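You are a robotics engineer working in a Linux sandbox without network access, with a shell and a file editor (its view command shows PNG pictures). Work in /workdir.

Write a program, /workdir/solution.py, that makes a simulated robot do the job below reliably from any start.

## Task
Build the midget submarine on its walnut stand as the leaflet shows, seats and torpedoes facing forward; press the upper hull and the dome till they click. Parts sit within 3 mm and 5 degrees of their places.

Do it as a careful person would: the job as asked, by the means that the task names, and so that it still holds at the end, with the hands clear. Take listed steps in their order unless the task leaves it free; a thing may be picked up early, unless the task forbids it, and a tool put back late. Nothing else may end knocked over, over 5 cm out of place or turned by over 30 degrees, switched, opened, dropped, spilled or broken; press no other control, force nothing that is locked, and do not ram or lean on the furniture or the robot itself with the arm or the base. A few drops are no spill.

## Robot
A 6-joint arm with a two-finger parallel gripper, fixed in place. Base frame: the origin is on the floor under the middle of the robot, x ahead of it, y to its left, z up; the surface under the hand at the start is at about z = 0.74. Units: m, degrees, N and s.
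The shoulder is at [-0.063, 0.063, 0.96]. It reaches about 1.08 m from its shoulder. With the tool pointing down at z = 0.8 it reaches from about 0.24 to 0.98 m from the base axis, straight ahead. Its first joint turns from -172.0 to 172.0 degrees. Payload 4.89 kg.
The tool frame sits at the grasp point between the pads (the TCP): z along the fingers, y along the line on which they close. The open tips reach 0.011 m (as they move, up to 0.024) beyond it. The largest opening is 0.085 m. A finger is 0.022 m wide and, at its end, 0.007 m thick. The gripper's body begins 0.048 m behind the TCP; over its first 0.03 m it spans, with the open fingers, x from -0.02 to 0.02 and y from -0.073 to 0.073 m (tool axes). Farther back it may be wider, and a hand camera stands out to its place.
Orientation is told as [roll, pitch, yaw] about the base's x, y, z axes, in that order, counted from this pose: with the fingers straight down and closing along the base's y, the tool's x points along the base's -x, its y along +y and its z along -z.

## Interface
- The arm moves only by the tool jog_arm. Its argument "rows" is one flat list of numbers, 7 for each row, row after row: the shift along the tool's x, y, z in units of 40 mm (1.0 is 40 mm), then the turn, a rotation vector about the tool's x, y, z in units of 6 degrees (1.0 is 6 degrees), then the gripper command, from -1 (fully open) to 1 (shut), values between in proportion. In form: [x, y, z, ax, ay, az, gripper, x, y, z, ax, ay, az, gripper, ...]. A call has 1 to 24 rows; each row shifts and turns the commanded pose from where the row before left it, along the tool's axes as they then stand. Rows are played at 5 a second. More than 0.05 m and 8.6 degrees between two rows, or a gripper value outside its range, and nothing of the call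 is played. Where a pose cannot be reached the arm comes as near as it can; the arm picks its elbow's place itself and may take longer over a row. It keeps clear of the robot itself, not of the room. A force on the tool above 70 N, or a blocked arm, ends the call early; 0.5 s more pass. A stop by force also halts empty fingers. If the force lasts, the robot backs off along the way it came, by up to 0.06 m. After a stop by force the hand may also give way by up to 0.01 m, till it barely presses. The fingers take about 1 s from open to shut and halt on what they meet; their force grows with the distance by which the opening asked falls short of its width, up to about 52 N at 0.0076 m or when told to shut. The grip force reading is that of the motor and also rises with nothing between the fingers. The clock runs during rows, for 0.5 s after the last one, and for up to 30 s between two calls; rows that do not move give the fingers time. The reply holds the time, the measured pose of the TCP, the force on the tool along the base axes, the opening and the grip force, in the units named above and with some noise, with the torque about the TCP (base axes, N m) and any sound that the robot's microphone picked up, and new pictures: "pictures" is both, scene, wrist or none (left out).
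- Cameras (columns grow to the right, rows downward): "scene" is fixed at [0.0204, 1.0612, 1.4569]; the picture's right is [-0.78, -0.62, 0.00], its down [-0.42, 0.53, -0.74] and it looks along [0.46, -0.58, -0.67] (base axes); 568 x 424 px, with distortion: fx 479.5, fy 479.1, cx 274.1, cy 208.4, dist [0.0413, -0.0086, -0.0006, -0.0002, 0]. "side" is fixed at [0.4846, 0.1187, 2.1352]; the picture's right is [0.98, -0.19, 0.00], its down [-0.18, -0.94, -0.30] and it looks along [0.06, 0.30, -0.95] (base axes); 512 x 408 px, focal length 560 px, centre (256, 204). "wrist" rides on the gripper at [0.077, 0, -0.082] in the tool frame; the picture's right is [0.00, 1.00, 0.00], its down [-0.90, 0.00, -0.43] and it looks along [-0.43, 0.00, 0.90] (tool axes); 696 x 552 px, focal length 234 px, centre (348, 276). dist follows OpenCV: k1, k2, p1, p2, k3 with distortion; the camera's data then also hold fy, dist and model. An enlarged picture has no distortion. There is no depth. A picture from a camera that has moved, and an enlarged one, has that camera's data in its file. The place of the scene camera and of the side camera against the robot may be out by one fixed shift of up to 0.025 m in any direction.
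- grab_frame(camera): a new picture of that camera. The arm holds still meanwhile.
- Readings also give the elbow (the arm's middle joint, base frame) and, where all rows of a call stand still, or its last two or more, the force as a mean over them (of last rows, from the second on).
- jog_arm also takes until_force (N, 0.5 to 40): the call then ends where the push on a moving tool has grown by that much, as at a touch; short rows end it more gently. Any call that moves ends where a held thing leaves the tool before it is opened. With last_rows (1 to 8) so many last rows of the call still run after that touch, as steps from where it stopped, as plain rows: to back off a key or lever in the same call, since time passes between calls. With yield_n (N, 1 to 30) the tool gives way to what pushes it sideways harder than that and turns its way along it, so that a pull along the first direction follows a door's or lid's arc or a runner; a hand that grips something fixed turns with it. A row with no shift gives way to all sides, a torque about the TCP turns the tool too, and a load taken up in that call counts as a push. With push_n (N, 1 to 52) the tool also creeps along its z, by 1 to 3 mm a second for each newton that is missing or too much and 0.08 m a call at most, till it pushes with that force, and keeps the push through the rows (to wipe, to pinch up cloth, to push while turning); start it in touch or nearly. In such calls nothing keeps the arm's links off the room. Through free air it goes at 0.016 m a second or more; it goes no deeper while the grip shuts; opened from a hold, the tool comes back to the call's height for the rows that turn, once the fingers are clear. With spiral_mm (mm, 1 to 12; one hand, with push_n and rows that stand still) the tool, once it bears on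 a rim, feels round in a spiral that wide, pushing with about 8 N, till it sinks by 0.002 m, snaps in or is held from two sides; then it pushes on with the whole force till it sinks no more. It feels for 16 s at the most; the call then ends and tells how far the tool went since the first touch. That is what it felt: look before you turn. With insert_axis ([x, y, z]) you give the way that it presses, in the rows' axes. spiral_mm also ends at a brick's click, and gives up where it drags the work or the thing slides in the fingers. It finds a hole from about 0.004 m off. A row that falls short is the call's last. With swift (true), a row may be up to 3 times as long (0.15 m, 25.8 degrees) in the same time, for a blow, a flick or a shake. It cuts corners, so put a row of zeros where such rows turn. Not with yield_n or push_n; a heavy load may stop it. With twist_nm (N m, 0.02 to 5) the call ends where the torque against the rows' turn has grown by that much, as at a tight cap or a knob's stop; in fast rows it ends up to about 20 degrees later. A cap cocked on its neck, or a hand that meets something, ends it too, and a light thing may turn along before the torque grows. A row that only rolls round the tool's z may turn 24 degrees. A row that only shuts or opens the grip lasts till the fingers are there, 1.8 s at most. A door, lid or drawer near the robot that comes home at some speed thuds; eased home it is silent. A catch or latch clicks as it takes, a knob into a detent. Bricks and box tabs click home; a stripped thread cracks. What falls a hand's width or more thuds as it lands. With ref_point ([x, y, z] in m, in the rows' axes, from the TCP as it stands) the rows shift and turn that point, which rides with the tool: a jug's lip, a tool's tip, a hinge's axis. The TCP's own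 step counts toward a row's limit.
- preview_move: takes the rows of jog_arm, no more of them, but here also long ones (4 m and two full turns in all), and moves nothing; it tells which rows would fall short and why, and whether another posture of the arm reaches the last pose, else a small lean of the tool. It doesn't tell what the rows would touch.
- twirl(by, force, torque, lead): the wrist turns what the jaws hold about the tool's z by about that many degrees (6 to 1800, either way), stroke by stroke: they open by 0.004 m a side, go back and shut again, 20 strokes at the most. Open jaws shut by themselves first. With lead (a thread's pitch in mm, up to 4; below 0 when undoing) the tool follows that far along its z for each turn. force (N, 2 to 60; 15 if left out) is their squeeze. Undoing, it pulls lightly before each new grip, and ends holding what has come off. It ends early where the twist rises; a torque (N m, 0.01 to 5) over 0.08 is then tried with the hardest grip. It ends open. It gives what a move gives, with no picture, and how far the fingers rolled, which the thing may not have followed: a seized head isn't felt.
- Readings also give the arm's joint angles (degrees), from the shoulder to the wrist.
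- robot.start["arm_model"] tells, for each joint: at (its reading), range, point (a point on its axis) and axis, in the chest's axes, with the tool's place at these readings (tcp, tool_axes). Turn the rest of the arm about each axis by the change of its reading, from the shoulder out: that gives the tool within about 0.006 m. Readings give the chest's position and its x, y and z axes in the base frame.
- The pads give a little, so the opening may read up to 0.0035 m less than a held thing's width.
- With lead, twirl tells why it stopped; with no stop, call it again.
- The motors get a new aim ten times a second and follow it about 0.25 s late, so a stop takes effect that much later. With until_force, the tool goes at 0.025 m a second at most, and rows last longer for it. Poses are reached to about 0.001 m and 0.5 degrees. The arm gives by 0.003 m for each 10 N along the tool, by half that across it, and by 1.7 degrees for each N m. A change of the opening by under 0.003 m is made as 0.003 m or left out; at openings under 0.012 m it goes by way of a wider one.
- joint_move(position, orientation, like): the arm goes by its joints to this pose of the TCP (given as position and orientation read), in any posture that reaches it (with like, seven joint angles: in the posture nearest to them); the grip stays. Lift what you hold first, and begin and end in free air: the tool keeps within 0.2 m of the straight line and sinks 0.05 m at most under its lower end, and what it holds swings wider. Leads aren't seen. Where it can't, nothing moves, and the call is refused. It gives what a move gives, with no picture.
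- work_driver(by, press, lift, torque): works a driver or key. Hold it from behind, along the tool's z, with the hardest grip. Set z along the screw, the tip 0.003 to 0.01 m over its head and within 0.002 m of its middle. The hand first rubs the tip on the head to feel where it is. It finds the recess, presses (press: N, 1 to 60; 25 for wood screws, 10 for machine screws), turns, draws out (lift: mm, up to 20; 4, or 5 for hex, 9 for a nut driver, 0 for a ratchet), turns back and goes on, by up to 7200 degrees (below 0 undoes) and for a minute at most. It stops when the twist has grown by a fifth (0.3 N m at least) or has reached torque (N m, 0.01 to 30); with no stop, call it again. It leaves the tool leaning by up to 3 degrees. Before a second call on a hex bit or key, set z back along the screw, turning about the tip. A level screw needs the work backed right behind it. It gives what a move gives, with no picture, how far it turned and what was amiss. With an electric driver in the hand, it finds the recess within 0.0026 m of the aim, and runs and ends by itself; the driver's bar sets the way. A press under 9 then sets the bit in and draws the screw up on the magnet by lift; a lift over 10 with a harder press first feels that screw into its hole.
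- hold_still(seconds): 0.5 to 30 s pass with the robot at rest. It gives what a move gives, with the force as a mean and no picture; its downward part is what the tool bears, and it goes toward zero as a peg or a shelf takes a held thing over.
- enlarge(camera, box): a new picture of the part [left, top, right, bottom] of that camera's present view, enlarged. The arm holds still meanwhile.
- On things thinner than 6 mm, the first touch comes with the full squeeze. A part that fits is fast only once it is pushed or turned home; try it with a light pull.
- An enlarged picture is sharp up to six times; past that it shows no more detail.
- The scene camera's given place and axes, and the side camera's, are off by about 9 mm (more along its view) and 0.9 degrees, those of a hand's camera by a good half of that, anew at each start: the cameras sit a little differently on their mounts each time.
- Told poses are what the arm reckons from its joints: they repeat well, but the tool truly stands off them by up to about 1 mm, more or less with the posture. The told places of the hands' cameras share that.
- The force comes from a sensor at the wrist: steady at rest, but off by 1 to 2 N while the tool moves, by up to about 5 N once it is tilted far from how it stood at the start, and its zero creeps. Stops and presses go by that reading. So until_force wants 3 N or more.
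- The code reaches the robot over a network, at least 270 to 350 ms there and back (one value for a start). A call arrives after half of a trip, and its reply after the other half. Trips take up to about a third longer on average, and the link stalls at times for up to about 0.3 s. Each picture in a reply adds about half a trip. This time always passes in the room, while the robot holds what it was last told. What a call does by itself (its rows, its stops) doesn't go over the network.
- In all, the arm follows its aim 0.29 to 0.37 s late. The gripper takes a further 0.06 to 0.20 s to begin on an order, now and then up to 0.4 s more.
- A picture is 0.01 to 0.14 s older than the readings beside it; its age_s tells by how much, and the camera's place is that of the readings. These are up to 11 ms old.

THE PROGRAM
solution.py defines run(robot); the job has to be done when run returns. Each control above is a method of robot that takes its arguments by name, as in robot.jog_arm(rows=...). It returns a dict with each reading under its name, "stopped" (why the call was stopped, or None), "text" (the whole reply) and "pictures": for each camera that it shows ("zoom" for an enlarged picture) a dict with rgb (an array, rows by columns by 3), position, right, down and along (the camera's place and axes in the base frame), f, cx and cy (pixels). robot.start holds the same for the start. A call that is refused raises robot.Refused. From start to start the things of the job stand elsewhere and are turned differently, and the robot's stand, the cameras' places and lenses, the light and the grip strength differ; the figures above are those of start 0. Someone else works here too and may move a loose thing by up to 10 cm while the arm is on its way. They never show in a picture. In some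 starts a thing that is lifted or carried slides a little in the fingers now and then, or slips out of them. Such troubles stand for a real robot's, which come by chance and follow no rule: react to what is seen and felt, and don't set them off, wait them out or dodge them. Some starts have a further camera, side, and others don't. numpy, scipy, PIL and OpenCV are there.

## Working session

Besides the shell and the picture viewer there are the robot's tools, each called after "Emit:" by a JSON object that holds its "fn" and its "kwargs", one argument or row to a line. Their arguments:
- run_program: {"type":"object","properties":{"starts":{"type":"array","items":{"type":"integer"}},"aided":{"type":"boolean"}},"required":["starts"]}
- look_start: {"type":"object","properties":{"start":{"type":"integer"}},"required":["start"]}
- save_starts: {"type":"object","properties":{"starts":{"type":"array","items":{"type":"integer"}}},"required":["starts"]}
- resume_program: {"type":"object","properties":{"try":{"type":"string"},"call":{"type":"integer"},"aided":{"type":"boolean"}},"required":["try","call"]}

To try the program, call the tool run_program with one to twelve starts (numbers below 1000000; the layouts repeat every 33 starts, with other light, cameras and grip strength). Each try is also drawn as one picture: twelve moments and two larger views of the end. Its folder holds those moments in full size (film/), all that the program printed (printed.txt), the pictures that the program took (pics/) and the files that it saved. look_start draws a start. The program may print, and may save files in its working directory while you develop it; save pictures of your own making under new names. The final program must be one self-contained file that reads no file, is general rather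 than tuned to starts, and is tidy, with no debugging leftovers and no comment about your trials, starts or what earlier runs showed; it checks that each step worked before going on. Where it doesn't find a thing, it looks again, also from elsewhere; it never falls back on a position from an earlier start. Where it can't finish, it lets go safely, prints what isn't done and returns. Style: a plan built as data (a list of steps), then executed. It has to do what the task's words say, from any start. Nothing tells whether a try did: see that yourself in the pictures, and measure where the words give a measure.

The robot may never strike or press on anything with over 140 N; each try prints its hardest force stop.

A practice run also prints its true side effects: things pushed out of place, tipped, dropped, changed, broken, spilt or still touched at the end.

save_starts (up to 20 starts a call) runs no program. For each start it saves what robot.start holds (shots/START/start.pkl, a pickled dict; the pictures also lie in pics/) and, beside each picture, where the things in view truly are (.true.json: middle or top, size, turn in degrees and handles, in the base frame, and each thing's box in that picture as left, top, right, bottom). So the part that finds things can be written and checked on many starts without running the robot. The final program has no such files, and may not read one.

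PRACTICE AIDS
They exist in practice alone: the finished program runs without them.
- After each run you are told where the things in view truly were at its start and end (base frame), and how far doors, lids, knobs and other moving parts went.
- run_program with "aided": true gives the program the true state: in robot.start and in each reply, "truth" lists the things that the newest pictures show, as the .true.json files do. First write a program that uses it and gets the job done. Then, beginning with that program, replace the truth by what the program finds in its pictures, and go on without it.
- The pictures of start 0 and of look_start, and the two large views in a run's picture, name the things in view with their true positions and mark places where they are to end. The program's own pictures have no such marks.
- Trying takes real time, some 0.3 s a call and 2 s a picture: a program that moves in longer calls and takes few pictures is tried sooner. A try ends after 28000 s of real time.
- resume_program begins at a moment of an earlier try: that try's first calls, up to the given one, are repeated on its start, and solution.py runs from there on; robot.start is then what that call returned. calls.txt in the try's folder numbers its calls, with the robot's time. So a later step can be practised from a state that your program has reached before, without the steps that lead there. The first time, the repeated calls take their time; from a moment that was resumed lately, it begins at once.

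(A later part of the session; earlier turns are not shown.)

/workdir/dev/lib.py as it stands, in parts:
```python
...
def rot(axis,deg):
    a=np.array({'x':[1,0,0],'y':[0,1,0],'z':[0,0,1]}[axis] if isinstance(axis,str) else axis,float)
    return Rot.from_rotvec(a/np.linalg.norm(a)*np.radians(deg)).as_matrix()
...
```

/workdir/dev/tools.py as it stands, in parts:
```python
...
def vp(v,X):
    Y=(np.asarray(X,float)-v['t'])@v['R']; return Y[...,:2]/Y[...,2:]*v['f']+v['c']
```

View /tmp/a.png

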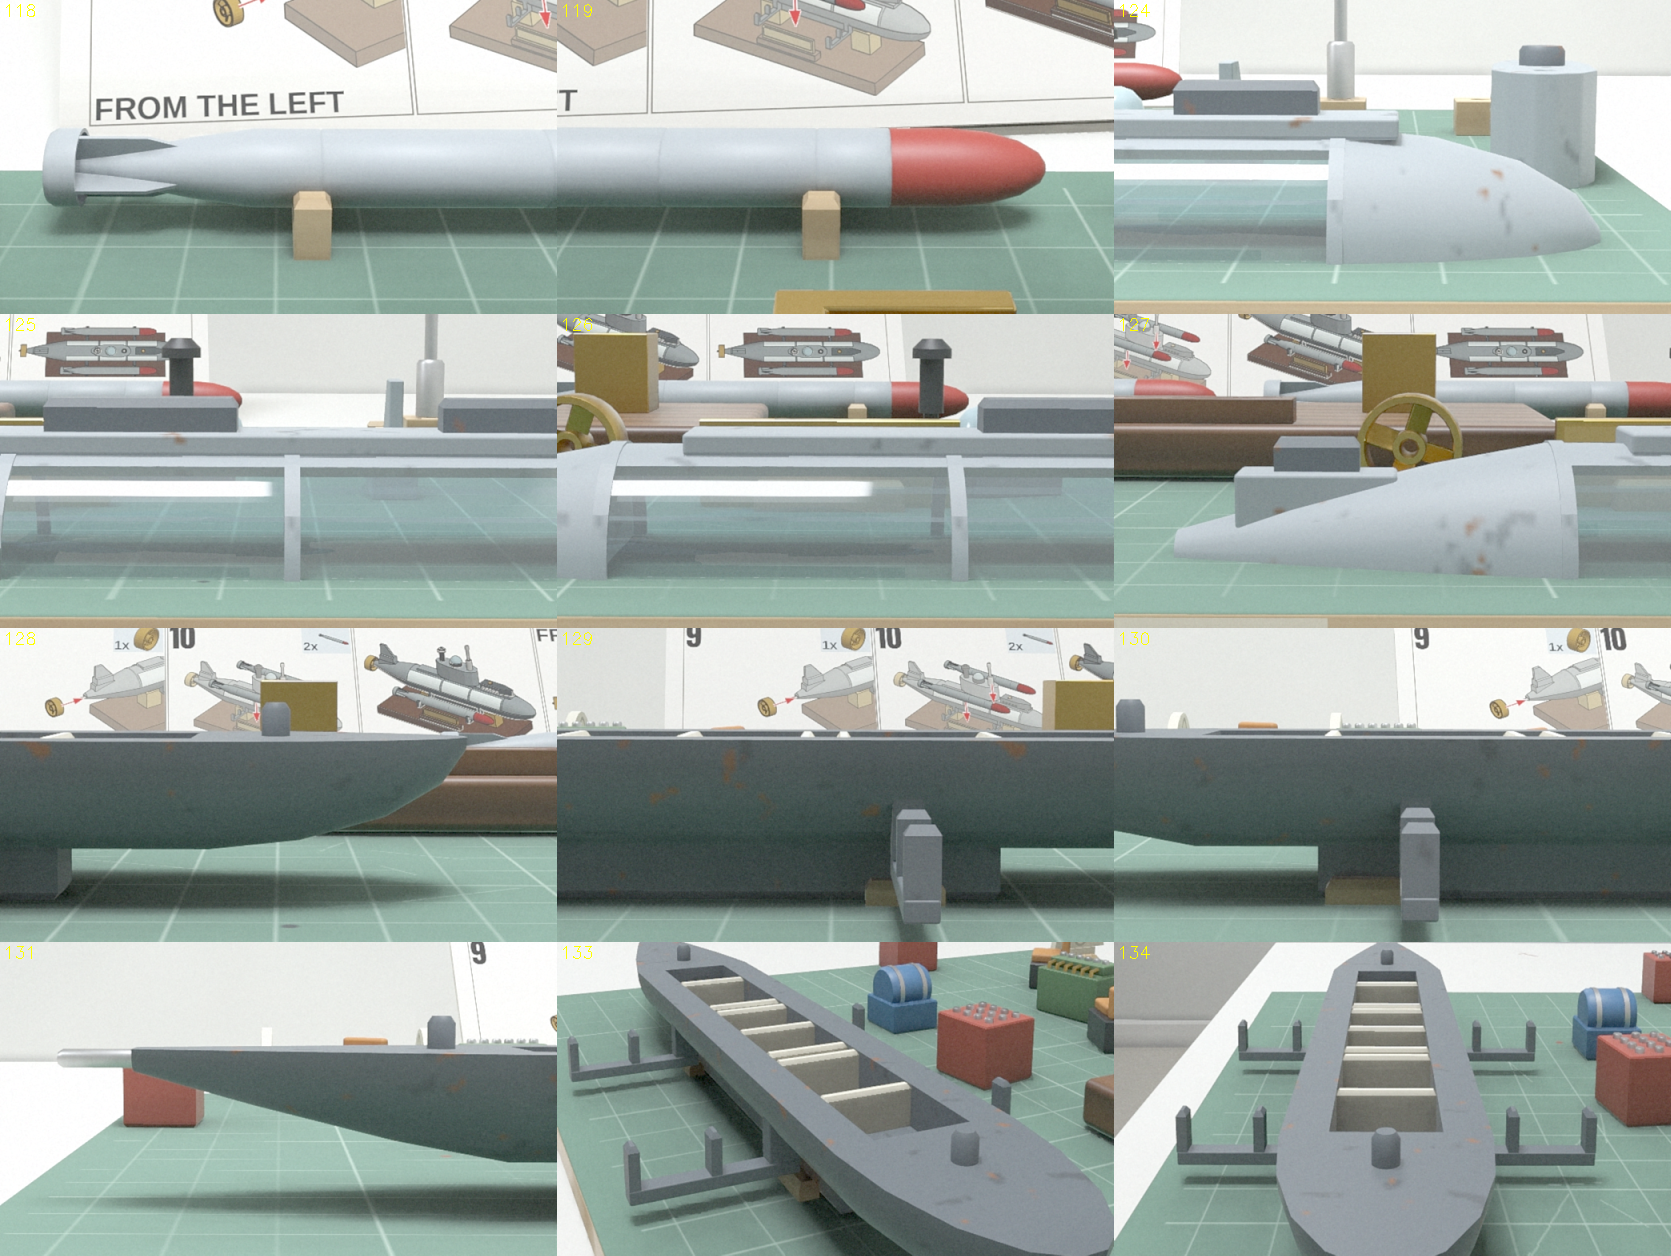

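View /tmp/b.png

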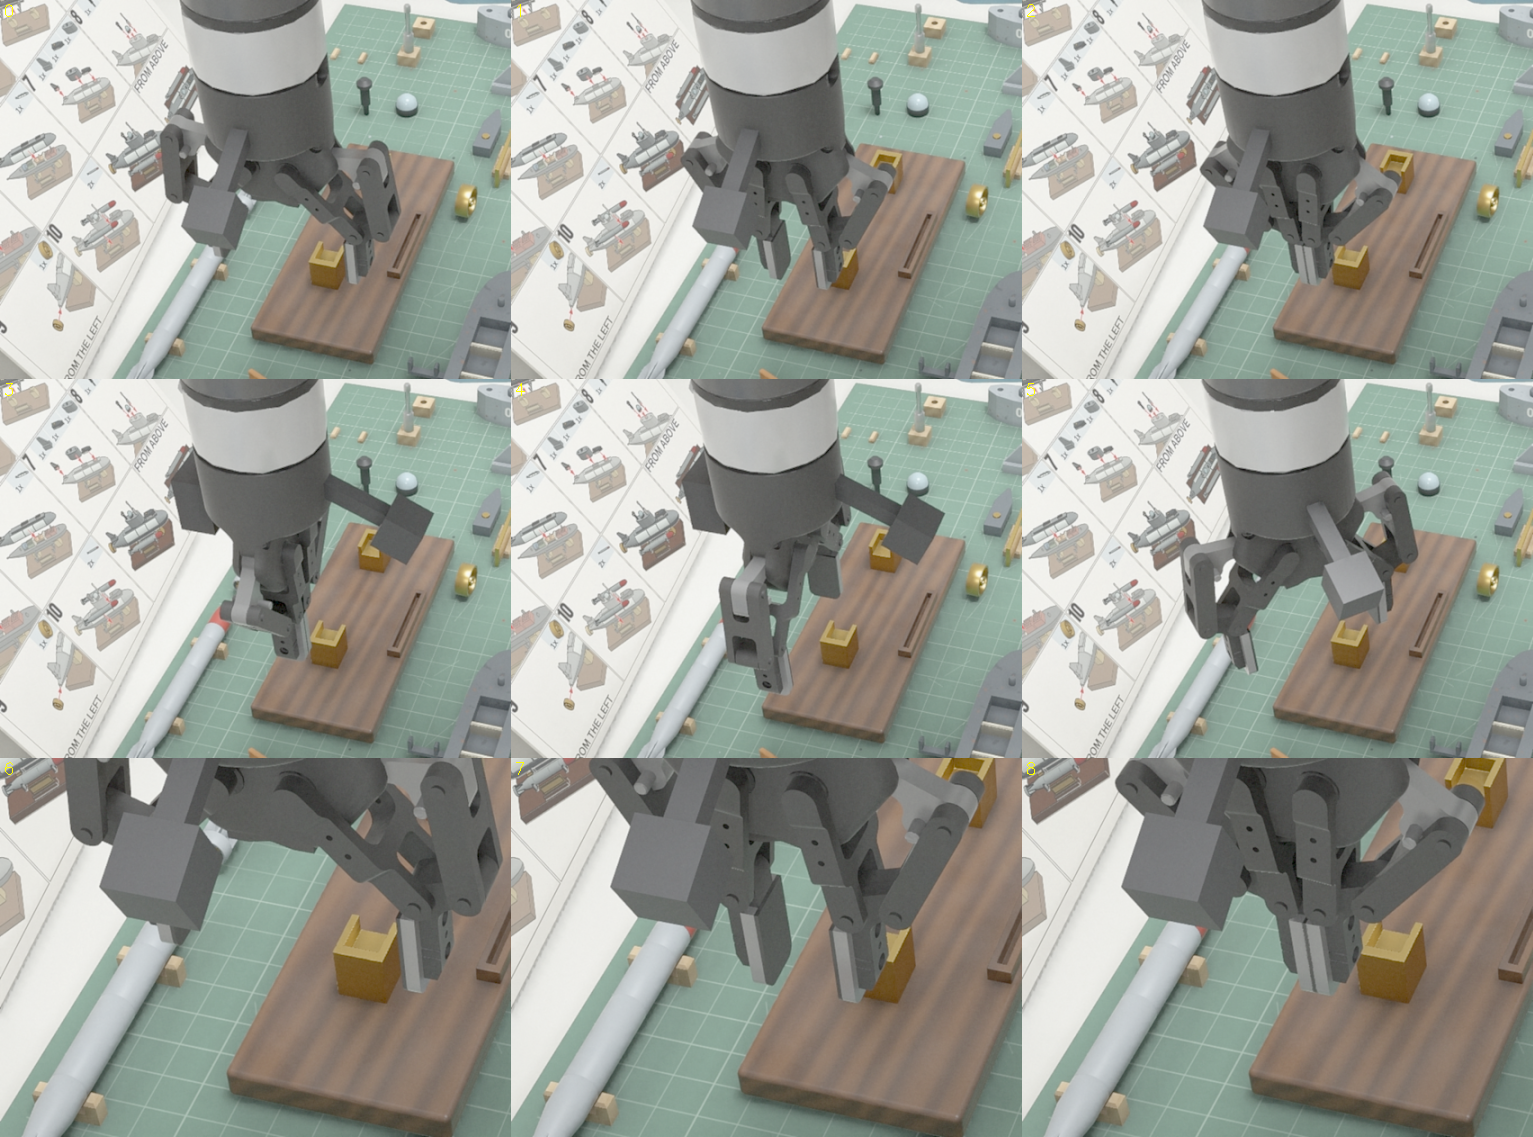

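```bash
mkdir -p /workdir/src; cd /workdir; cat > src/10_geom.py <<'E'


# ---------------------------------------------------------------- frames

X, Y, Z = np.eye(3)


def unit(v):
    v = np.asarray(v, float)
    return v / np.maximum(np.linalg.norm(v, axis=-1, keepdims=True), 1e-12)


def spin(vector):
    """Rotation matrix of a rotation vector in radians."""
    return cv2.Rodrigues(np.asarray(vector, float))[0]


def spin_vector(R):
    return Rotation.from_matrix(R[:3, :3]).as_rotvec()


def frame(R=None, t=(0, 0, 0)):
    T = np.eye(4)
    if R is not None:
        T[:3, :3] = R
    T[:3, 3] = t
    return T


def shift(*t):
    return frame(None, t if len(t) == 3 else t[0])


def turn(axis, degrees):
    return frame(spin(unit(axis) * np.radians(degrees)))


def inverse(T):
    return frame(T[:3, :3].T, -T[:3, :3].T @ T[:3, 3])


def carry(T, points):
    return np.asarray(points, float) @ T[:3, :3].T + T[:3, 3]


def angle(a, b):
    return np.degrees(np.arccos(np.clip(unit(a) @ unit(b), -1, 1)))


def apart(A, B):
    """Distance and angle between two frames."""
    cosine = (np.sum(A[:3, :3] * B[:3, :3]) - 1) / 2
    return np.linalg.norm(A[:3, 3] - B[:3, 3]), np.degrees(np.arccos(np.clip(cosine, -1, 1)))


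def swing(a, b):
    """The shortest rotation that takes direction a to direction b."""
    axis = np.cross(unit(a), unit(b))
    if np.linalg.norm(axis) < 1e-9:
        axis = np.cross(a, X if abs(unit(a)[0]) < 0.9 else Y)
    return turn(axis, angle(a, b))


def about(point, T):
    return shift(point) @ T @ shift(-np.asarray(point, float))


def between(A, B, share):
    R = A[:3, :3] @ spin(spin_vector(A[:3, :3].T @ B[:3, :3]) * share)
    return frame(R, A[:3, 3] + (B[:3, 3] - A[:3, 3]) * share)


# ---------------------------------------------------------------- shapes

def span(value):
    return (-value, value) if np.isscalar(value) else value


def box(x, y, z, bevel=0.0):
    """Corners of a box; each size is a range or a half width."""
    corners = np.array([(a, b, c) for a in span(x) for b in span(y) for c in span(z)], float)
    if not bevel:
        return corners
    inward = np.sign(corners.mean(0) - corners)
    ball = unit([d for d in itertools.product((0, 1), repeat=3) if any(d)])
    return np.concatenate([corners + inward * bevel * (1 - d) for d in ball])


def lathe(axis, profile, at=(0, 0, 0), sides=24, arc=(0, 360)):
    """Points of a turned body; the profile lists (place along the axis, radius)."""
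    u, v = (X, Y) if axis is Z else (Y, Z)
    angles = np.radians(np.linspace(*arc, sides + 1))[:sides if arc[1] - arc[0] == 360 else None]
    ring = np.outer(np.cos(angles), u) + np.outer(np.sin(angles), v)
    return np.concatenate([np.add(at, axis * s + ring * r) for s, r in profile])


def rod(axis, ends, radius, at=(0, 0, 0), sides=24):
    return lathe(axis, [(s, radius) for s in span(ends)], at, sides)


def prism(axis, outline, ends):
    """An outline drawn along an axis."""
    return np.array([np.insert(np.array(p, float), int(np.argmax(axis)), s)
                     for p in outline for s in span(ends)])


def mirrored(outline):
    return [(a, side * b) for a, b in outline for side in (1, -1)]


def tapered(x, y, z, lead):
    """A box whose top edges are cut back by the lead: (along x, along y, down)."""
    (x0, x1), (y0, y1), (z0, z1) = span(x), span(y), z
    return np.r_[box(x, y, (z0, z1 - lead[2])),
                 box((x0 + lead[0], x1 - lead[0]), (y0 + lead[1], y1 - lead[1]), (z1, z1))]


class Solid:
    """The convex hull of some points, less the convex holes cut into it."""

    def __init__(self, points, paint, holes=()):
        self.points, self.paint = np.asarray(points, float), PAINT_INDEX[paint]
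        self.holes = [Solid(hole, paint) for hole in holes]
        hull = ConvexHull(self.points)
        _, first, face = np.unique(np.round(hull.equations, 4) + 0.0, axis=0,
                                   return_index=True, return_inverse=True)
        self.normals, self.offsets = hull.equations[first, :3], hull.equations[first, 3]
        face = face.ravel()
        self.edges = np.array([(*np.delete(corners, k), face[i], face[j])
                               for i, corners in enumerate(hull.simplices)
                               for k, j in enumerate(hull.neighbors[i]) if face[i] < face[j]])
        self.triangles = self.points[hull.simplices]
        self.facing = hull.equations[:, :3]
        self.low, self.high = self.points.min(0), self.points.max(0)

    def interval(self, origin, rays):
        """Where rays enter and leave the hull, and through which faces."""
        slope = rays @ self.normals.T
        slope[np.abs(slope) < 1e-9] = 1e-9
        t = -(self.normals @ origin + self.offsets) / slope
        enter, leave = np.where(slope < 0, t, -np.inf), np.where(slope > 0, t, np.inf)
        i, j, rows = enter.argmax(1), leave.argmin(1), np.arange(len(rays))
        return enter[rows, i], leave[rows, j], i, j

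    def cast(self, origin, rays):
        near, far, face, _ = self.interval(origin, rays)
        normal = self.normals[face]
        for hole in self.holes:
            start, end, _, face = hole.interval(origin, rays)
            through = (start < near) & (near < end)
            near = np.where(through, end, near)
            normal[through] = -hole.normals[face[through]]
        return np.where((near < far) & (near > 0), near, np.inf), normal

    def clearance(self, points):
        """How far points lie outside the solid, at least; below zero inside."""
        gap = (points @ self.normals.T + self.offsets).max(1)
        for hole in self.holes:
            gap = np.maximum(gap, -hole.clearance(points))
        return gap


class Shape:
    """A rigid thing made of solids."""

    def __init__(self, solids):
        self.solids = list(solids)
        self.lows = np.array([s.low for s in self.solids])
        self.highs = np.array([s.high for s in self.solids])
        self.low, self.high = self.lows.min(0), self.highs.max(0)
        self.middle = (self.low + self.high) / 2
        points = np.concatenate([s.points for s in self.solids])
        self.corners = points[ConvexHull(points).vertices]
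        self.radius = np.linalg.norm(self.corners - self.middle, axis=1).max()

    def cast(self, origin, rays):
        """Depth, paint (-1 for a miss) and normal where unit rays meet the shape."""
        depth, paint = np.full(len(rays), np.inf), np.full(len(rays), -1)
        normal = np.zeros((len(rays), 3))
        centres = (self.lows + self.highs) / 2 - origin
        reach = np.sum((self.highs - self.lows) ** 2, 1) / 4
        close = (centres @ rays.T) ** 2 >= (np.sum(centres ** 2, 1) - reach)[:, None]
        for solid, chosen in zip(self.solids, close):
            rows = np.flatnonzero(chosen)
            if len(rows):
                t, n = solid.cast(origin, rays[rows])
                nearer = t < depth[rows]
                rows = rows[nearer]
                depth[rows], paint[rows], normal[rows] = t[nearer], solid.paint, n[nearer]
        return depth, paint, normal

    def clearance(self, points, limit=10.0):
        """How far each point lies outside the shape, up to the limit."""
        gap = np.full(len(points), float(limit))
        near = np.flatnonzero(((points > self.low - limit) & (points < self.high + limit)).all(1))
        if len(near):
            points = points[near]
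            low, high = points.min(0) - limit, points.max(0) + limit
            for k in np.flatnonzero(((self.highs > low) & (self.lows < high)).all(1)):
                solid = self.solids[k]
                beyond = np.linalg.norm(np.maximum(np.maximum(solid.low - points, points - solid.high), 0), axis=1)
                rows = np.flatnonzero(beyond < limit)
                if len(rows):
                    least = solid.clearance(points[rows])
                    least = np.where(beyond[rows] > 0, np.maximum(least, beyond[rows]), least)
                    gap[near[rows]] = np.minimum(gap[near[rows]], least)
        return gap

    @cached_property
    def lines(self):
        """Every edge: its two ends, the normals of its faces and whether it belongs to a hole."""
        rows = []
        for solid in self.solids:
            for body in [solid] + solid.holes:
                a, b, left, right = body.edges.T
                rows.append((body.points[a], body.points[b], body.normals[left], body.normals[right],
                             np.full(len(a), body is not solid)))
        return [np.concatenate(column) for column in zip(*rows)]

    def outline(self, eye, spacing):
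        """Points on the edges seen from an eye, with their direction and the paint on either side."""
        a, b, left, right, hollow = self.lines
        front = np.sum(left * (eye - a), 1) > 0, np.sum(right * (eye - a), 1) > 0
        sharp = np.sum(left * right, 1) < 0.8
        line = np.flatnonzero((front[0] != front[1]) | (sharp & (front[0] | hollow)))
        seen_length = np.linalg.norm(np.cross(b[line] - a[line], unit(a[line] - eye)), axis=1)
        ends = np.cumsum(seen_length)
        marks = np.arange(spacing / 2, ends[-1], spacing)
        k = np.searchsorted(ends, marks)
        line, share = line[k], 1 - (ends[k] - marks) / seen_length[k]
        points = a[line] + (b[line] - a[line]) * share[:, None]
        along = unit(b[line] - a[line])
        across = unit(np.cross(along, points - eye))
        depth, paint, normal = (v.reshape(2, len(points), *v.shape[1:]) for v in self.cast(
            eye, unit(np.r_[points - 0.12 * across, points + 0.12 * across] - eye)))
        depth = np.minimum(depth, 1e6) - np.linalg.norm(points - eye, axis=1)
        shown = (depth.max(0) > -0.5) & (depth.min(0) > -3) & (depth.min(0) < 3)
        step = np.abs(depth[0] - depth[1]) > 2.5
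        crease = np.sum(normal[0] * normal[1], 1) < 0.8
        keep = shown & ((paint[0] != paint[1]) | crease | step) & (paint != PAINT_INDEX["glass"]).all(0)
        return Outline(points[keep], along[keep], across[keep], paint[:, keep].T, line[keep], share[keep])

    def skin(self, spacing):
        """Points spread over the surface and along its sharp edges."""
        a, b, left, right, _ = self.lines
        points = [np.concatenate([s.points for s in self.solids])]
        for k in np.flatnonzero((np.sum(left * right, 1) < 0.8) & (np.linalg.norm(b - a, axis=1) > spacing)):
            points.append(np.linspace(a[k], b[k], int(np.linalg.norm(b[k] - a[k]) / spacing) + 2))
        for corners in np.concatenate([s.triangles for s in self.solids]):
            n = int(np.linalg.norm(corners - np.roll(corners, 1, 0), axis=1).max() / spacing) + 1
            i, j = np.triu_indices(n + 1)
            points.append(np.c_[i, j - i, n - j] / n @ corners)
        points = np.concatenate(points)
        points = points[np.abs(self.clearance(points, 1.0)) < 0.05]
        outermost = np.argsort(-np.linalg.norm(points - self.middle, axis=1), kind="stable")
        _, first = np.unique(np.floor(points[outermost] / spacing), axis=0, return_index=True)
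        return points[outermost[first]]


Outline = namedtuple("Outline", "points along across paints line share")
E
cat > dev/meas.py <<'E'
from tools import *
V=pickle.load(open('/workdir/dev/views9.pkl','rb'))
def ortho(ks,org,yaw,plane,val,ra,rb,s=8,tick=5,gam=.6):
    """rectify on a plane of the part frame; plane 'z': (x,y), 'y': (x,z), 'x': (y,z)"""
    a,b=np.meshgrid(np.arange(ra[0],ra[1],1/s)+.5/s,np.arange(rb[1],rb[0],-1/s)-.5/s); c=0*a+val
    P=np.stack({'z':(a,b,c),'y':(a,c,b),'x':(c,a,b)}[plane],-1)@rot('z',yaw).T+org
    out=np.zeros(a.shape+(3,),'u1'); best=np.full(a.shape,1e9)
    for k in np.atleast_1d(ks):
        v=V[k]; q=vp(v,P).astype('f4'); d=np.linalg.norm(P-v['t'],axis=-1)
        m=(d<best)&(q[...,0]>0)&(q[...,0]<695)&(q[...,1]>0)&(q[...,1]<551)
        out[m]=cv2.remap(v['rgb'],q[...,0],q[...,1],cv2.INTER_CUBIC)[m]; best[m]=d[m]
    out=(255*(out/255.)**gam).astype('u1')
    for x in np.arange(np.ceil(ra[0]/tick)*tick,ra[1],tick):
        for y in np.arange(np.ceil(rb[0]/tick)*tick,rb[1],tick):
            cv2.circle(out,(int((x-ra[0])*s),int((rb[1]-y)*s)),1,(255,0,255) if x and y else (255,255,0),-1)
        if x%(2*tick)==0: cv2.putText(out,'%d'%x,(int((x-ra[0])*s)-8,out.shape[0]-3),0,.4,(255,0,0),1)
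    for y in np.arange(np.ceil(rb[0]/tick)*tick,rb[1],tick):
        if y%(2*tick)==0: cv2.putText(out,'%d'%y,(0,int((rb[1]-y)*s)+4),0,.4,(255,0,0),1)
    return out
def stack(rows,fn):
    rs=[]
    for r in rows:
        h=max(i.shape[0] for i in r); rs.append(np.hstack([np.pad(i,((0,h-i.shape[0]+3),(0,3),(0,0))) for i in r]))
    w=max(i.shape[1] for i in rs)
    cv2.imwrite(fn,np.vstack([np.pad(i,((0,0),(0,w-i.shape[1]),(0,0))) for i in rs])[...,::-1])
E
python3 - <<'E'
import sys; sys.path.insert(0,'/workdir/dev')
from meas import *
o=np.array([-190,-112,0]); u=np.array([190,-130,0])
stack([[ortho([98,99,100,101],o,0,'z',34,(-185,175),(-32,32),5)],[ortho([128,129,130,131],o,0,'y',0,(-185,175),(-6,46),5)],
[ortho([102,103,104,105],u,0,'z',0,(-175,185),(-32,32),5)],[ortho([102,103,104,105],u,0,'z',33,(-175,185),(-15,15),5)],[ortho([124,125,126,127],u,0,'y',0,(-175,185),(-6,40),5)],
[ortho([118,119],np.array([-112.5,150,15]),0,'y',0,(-105,105),(-16,16),5),ortho([134],o,0,'x',50,(-65,65),(-5,40),5)]],'/tmp/a.png')
E
```

```text
(no output)
```

View /tmp/a.png

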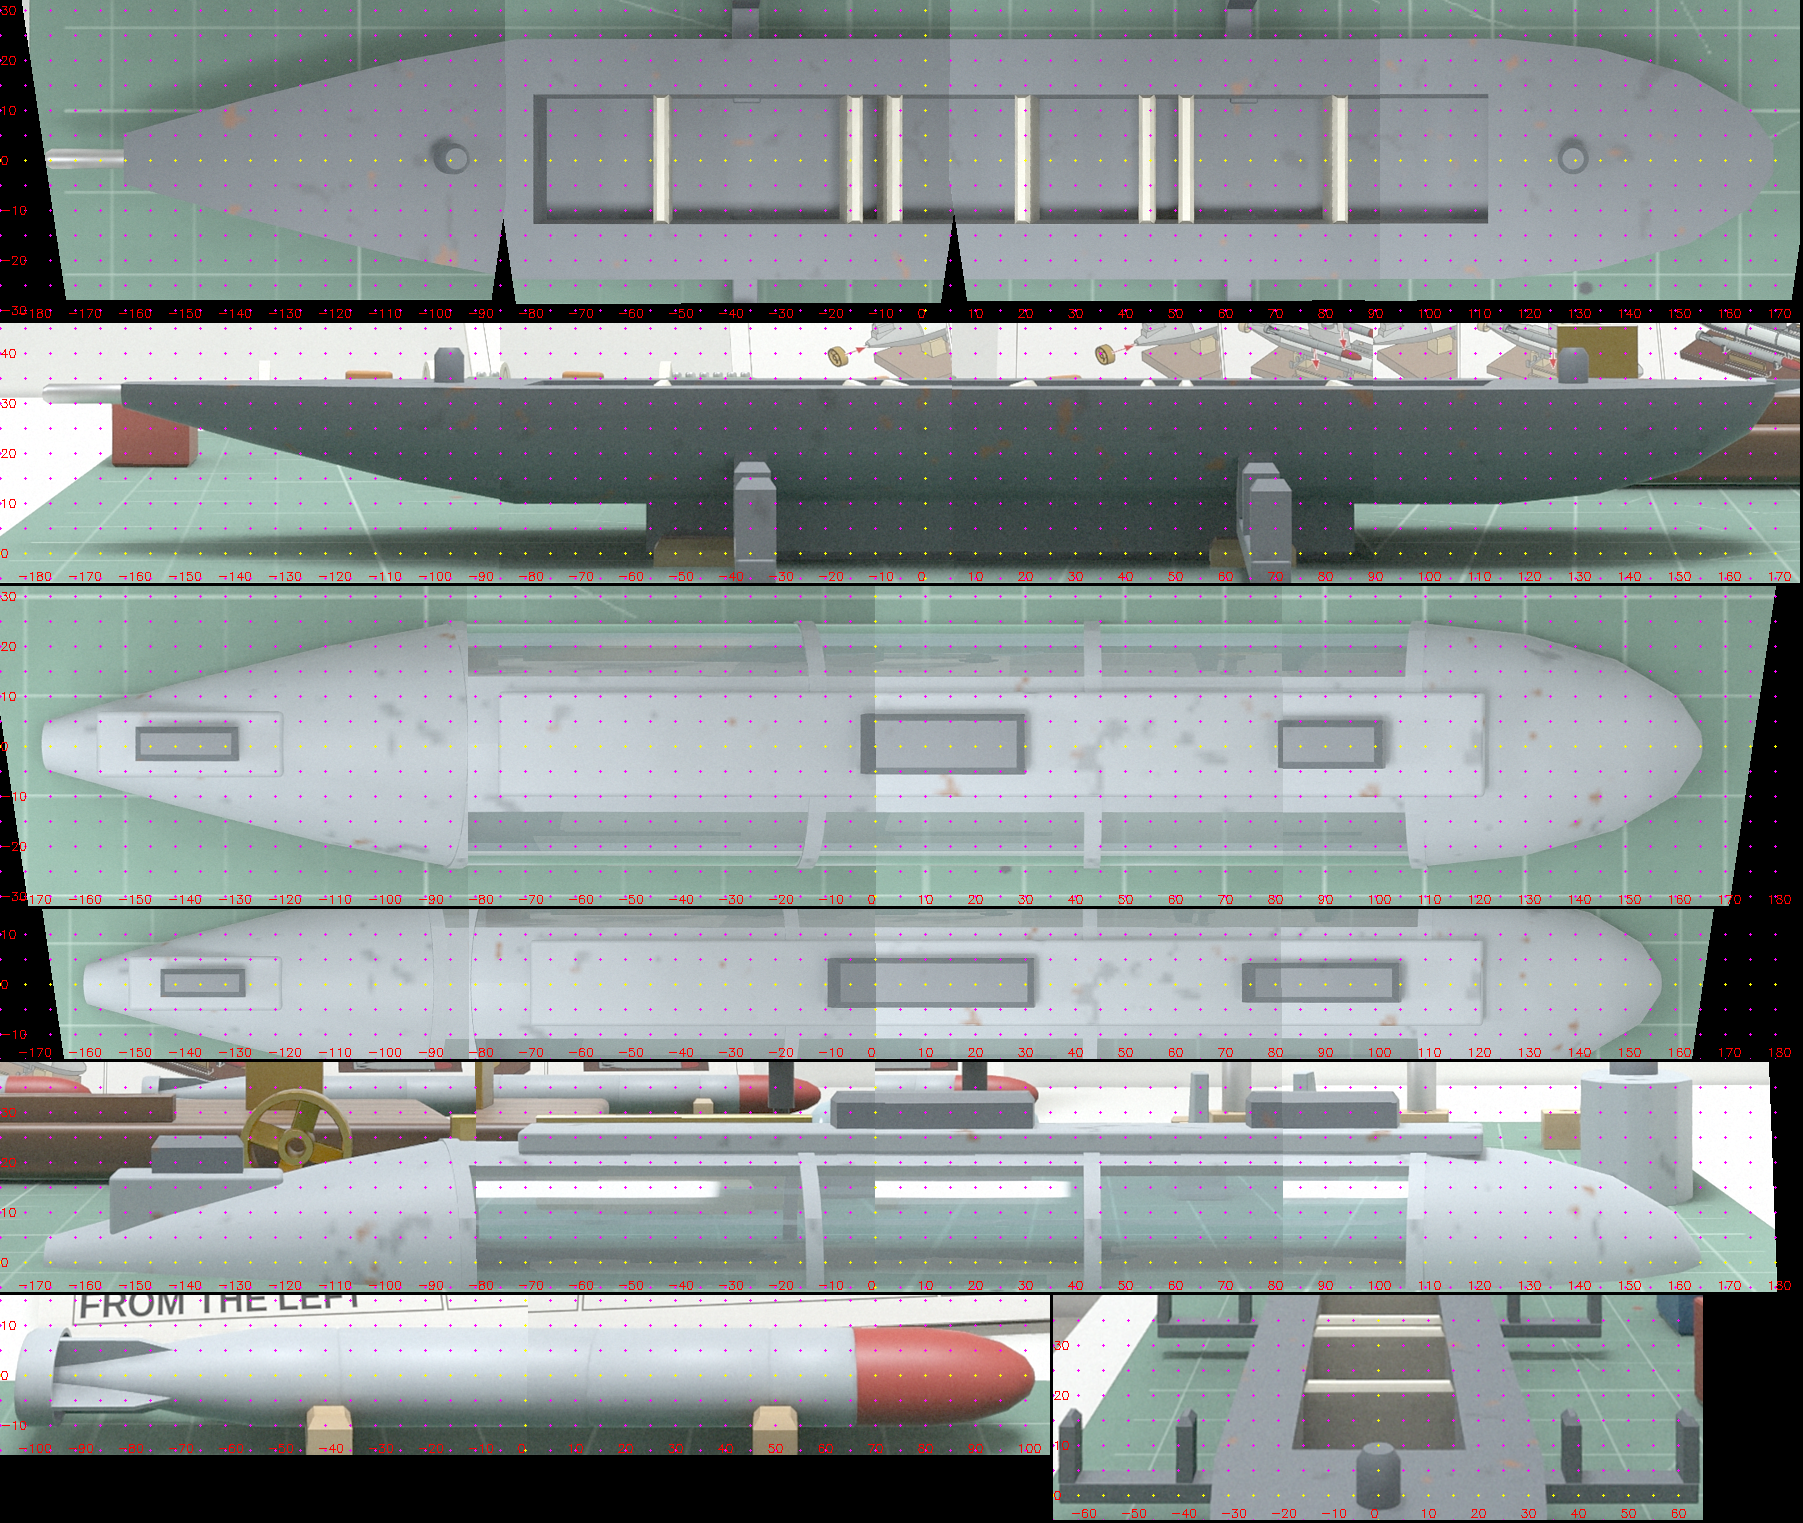

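```bash
cd /workdir; python3 - <<'E'
import sys; sys.path.insert(0,'/workdir/dev')
from meas import *
o=np.array([0,0,0.])
def tri(obs):
    A=[];b=[]
    for k,q in obs:
        v=V[k]; d=v['R']@np.r_[(np.array(q)-v['c'])/v['f'],1]; d/=np.linalg.norm(d); P=np.eye(3)-np.outer(d,d); A.append(P); b.append(P@v['t'])
    return np.linalg.lstsq(np.vstack(A),np.hstack(b),rcond=None)[0]
stack([[ortho([116],o,0,'z',44,(-125,125),(-25,100),4),ortho([117],o,0,'y',38,(-90,90),(-10,60),4)],
[ortho([112],o,0,'z',44,(-70,-30),(30,70),8),ortho([110],o,0,'z',44,(50,90),(30,70),8),ortho([111],o,0,'z',20,(-50,50),(-25,5),8)],
[ortho([35],np.array([355.5,-22.6,0]),-96,'z',32,(-46,46),(-20,20),8),ortho([12],np.array([355.5,-22.6,0]),-96,'y',-15,(-46,46),(-3,45),8),ortho([11],np.array([289.5,75.4,0]),0,'x',0,(-15,15),(-3,75),5),ortho([9],np.array([190.5,91.4,0]),0,'x',0,(-12,12),(-3,47),8)],
[ortho([33],np.array([186.5,-39.6,0]),-2,'z',12,(-35,35),(-12,12),8),ortho([13],np.array([264.5,-37.6,0]),89,'y',2,(-18,18),(-3,37),8),ortho([4],np.array([-254.5,150.4,0]),0,'x',-2,(-24,24),(-3,37),8),ortho([65],np.array([150,-60,0]),0,'y',-2,(-42,42),(-3,25),6)]],'/tmp/a.png')
E
```

```text
(no output)
```

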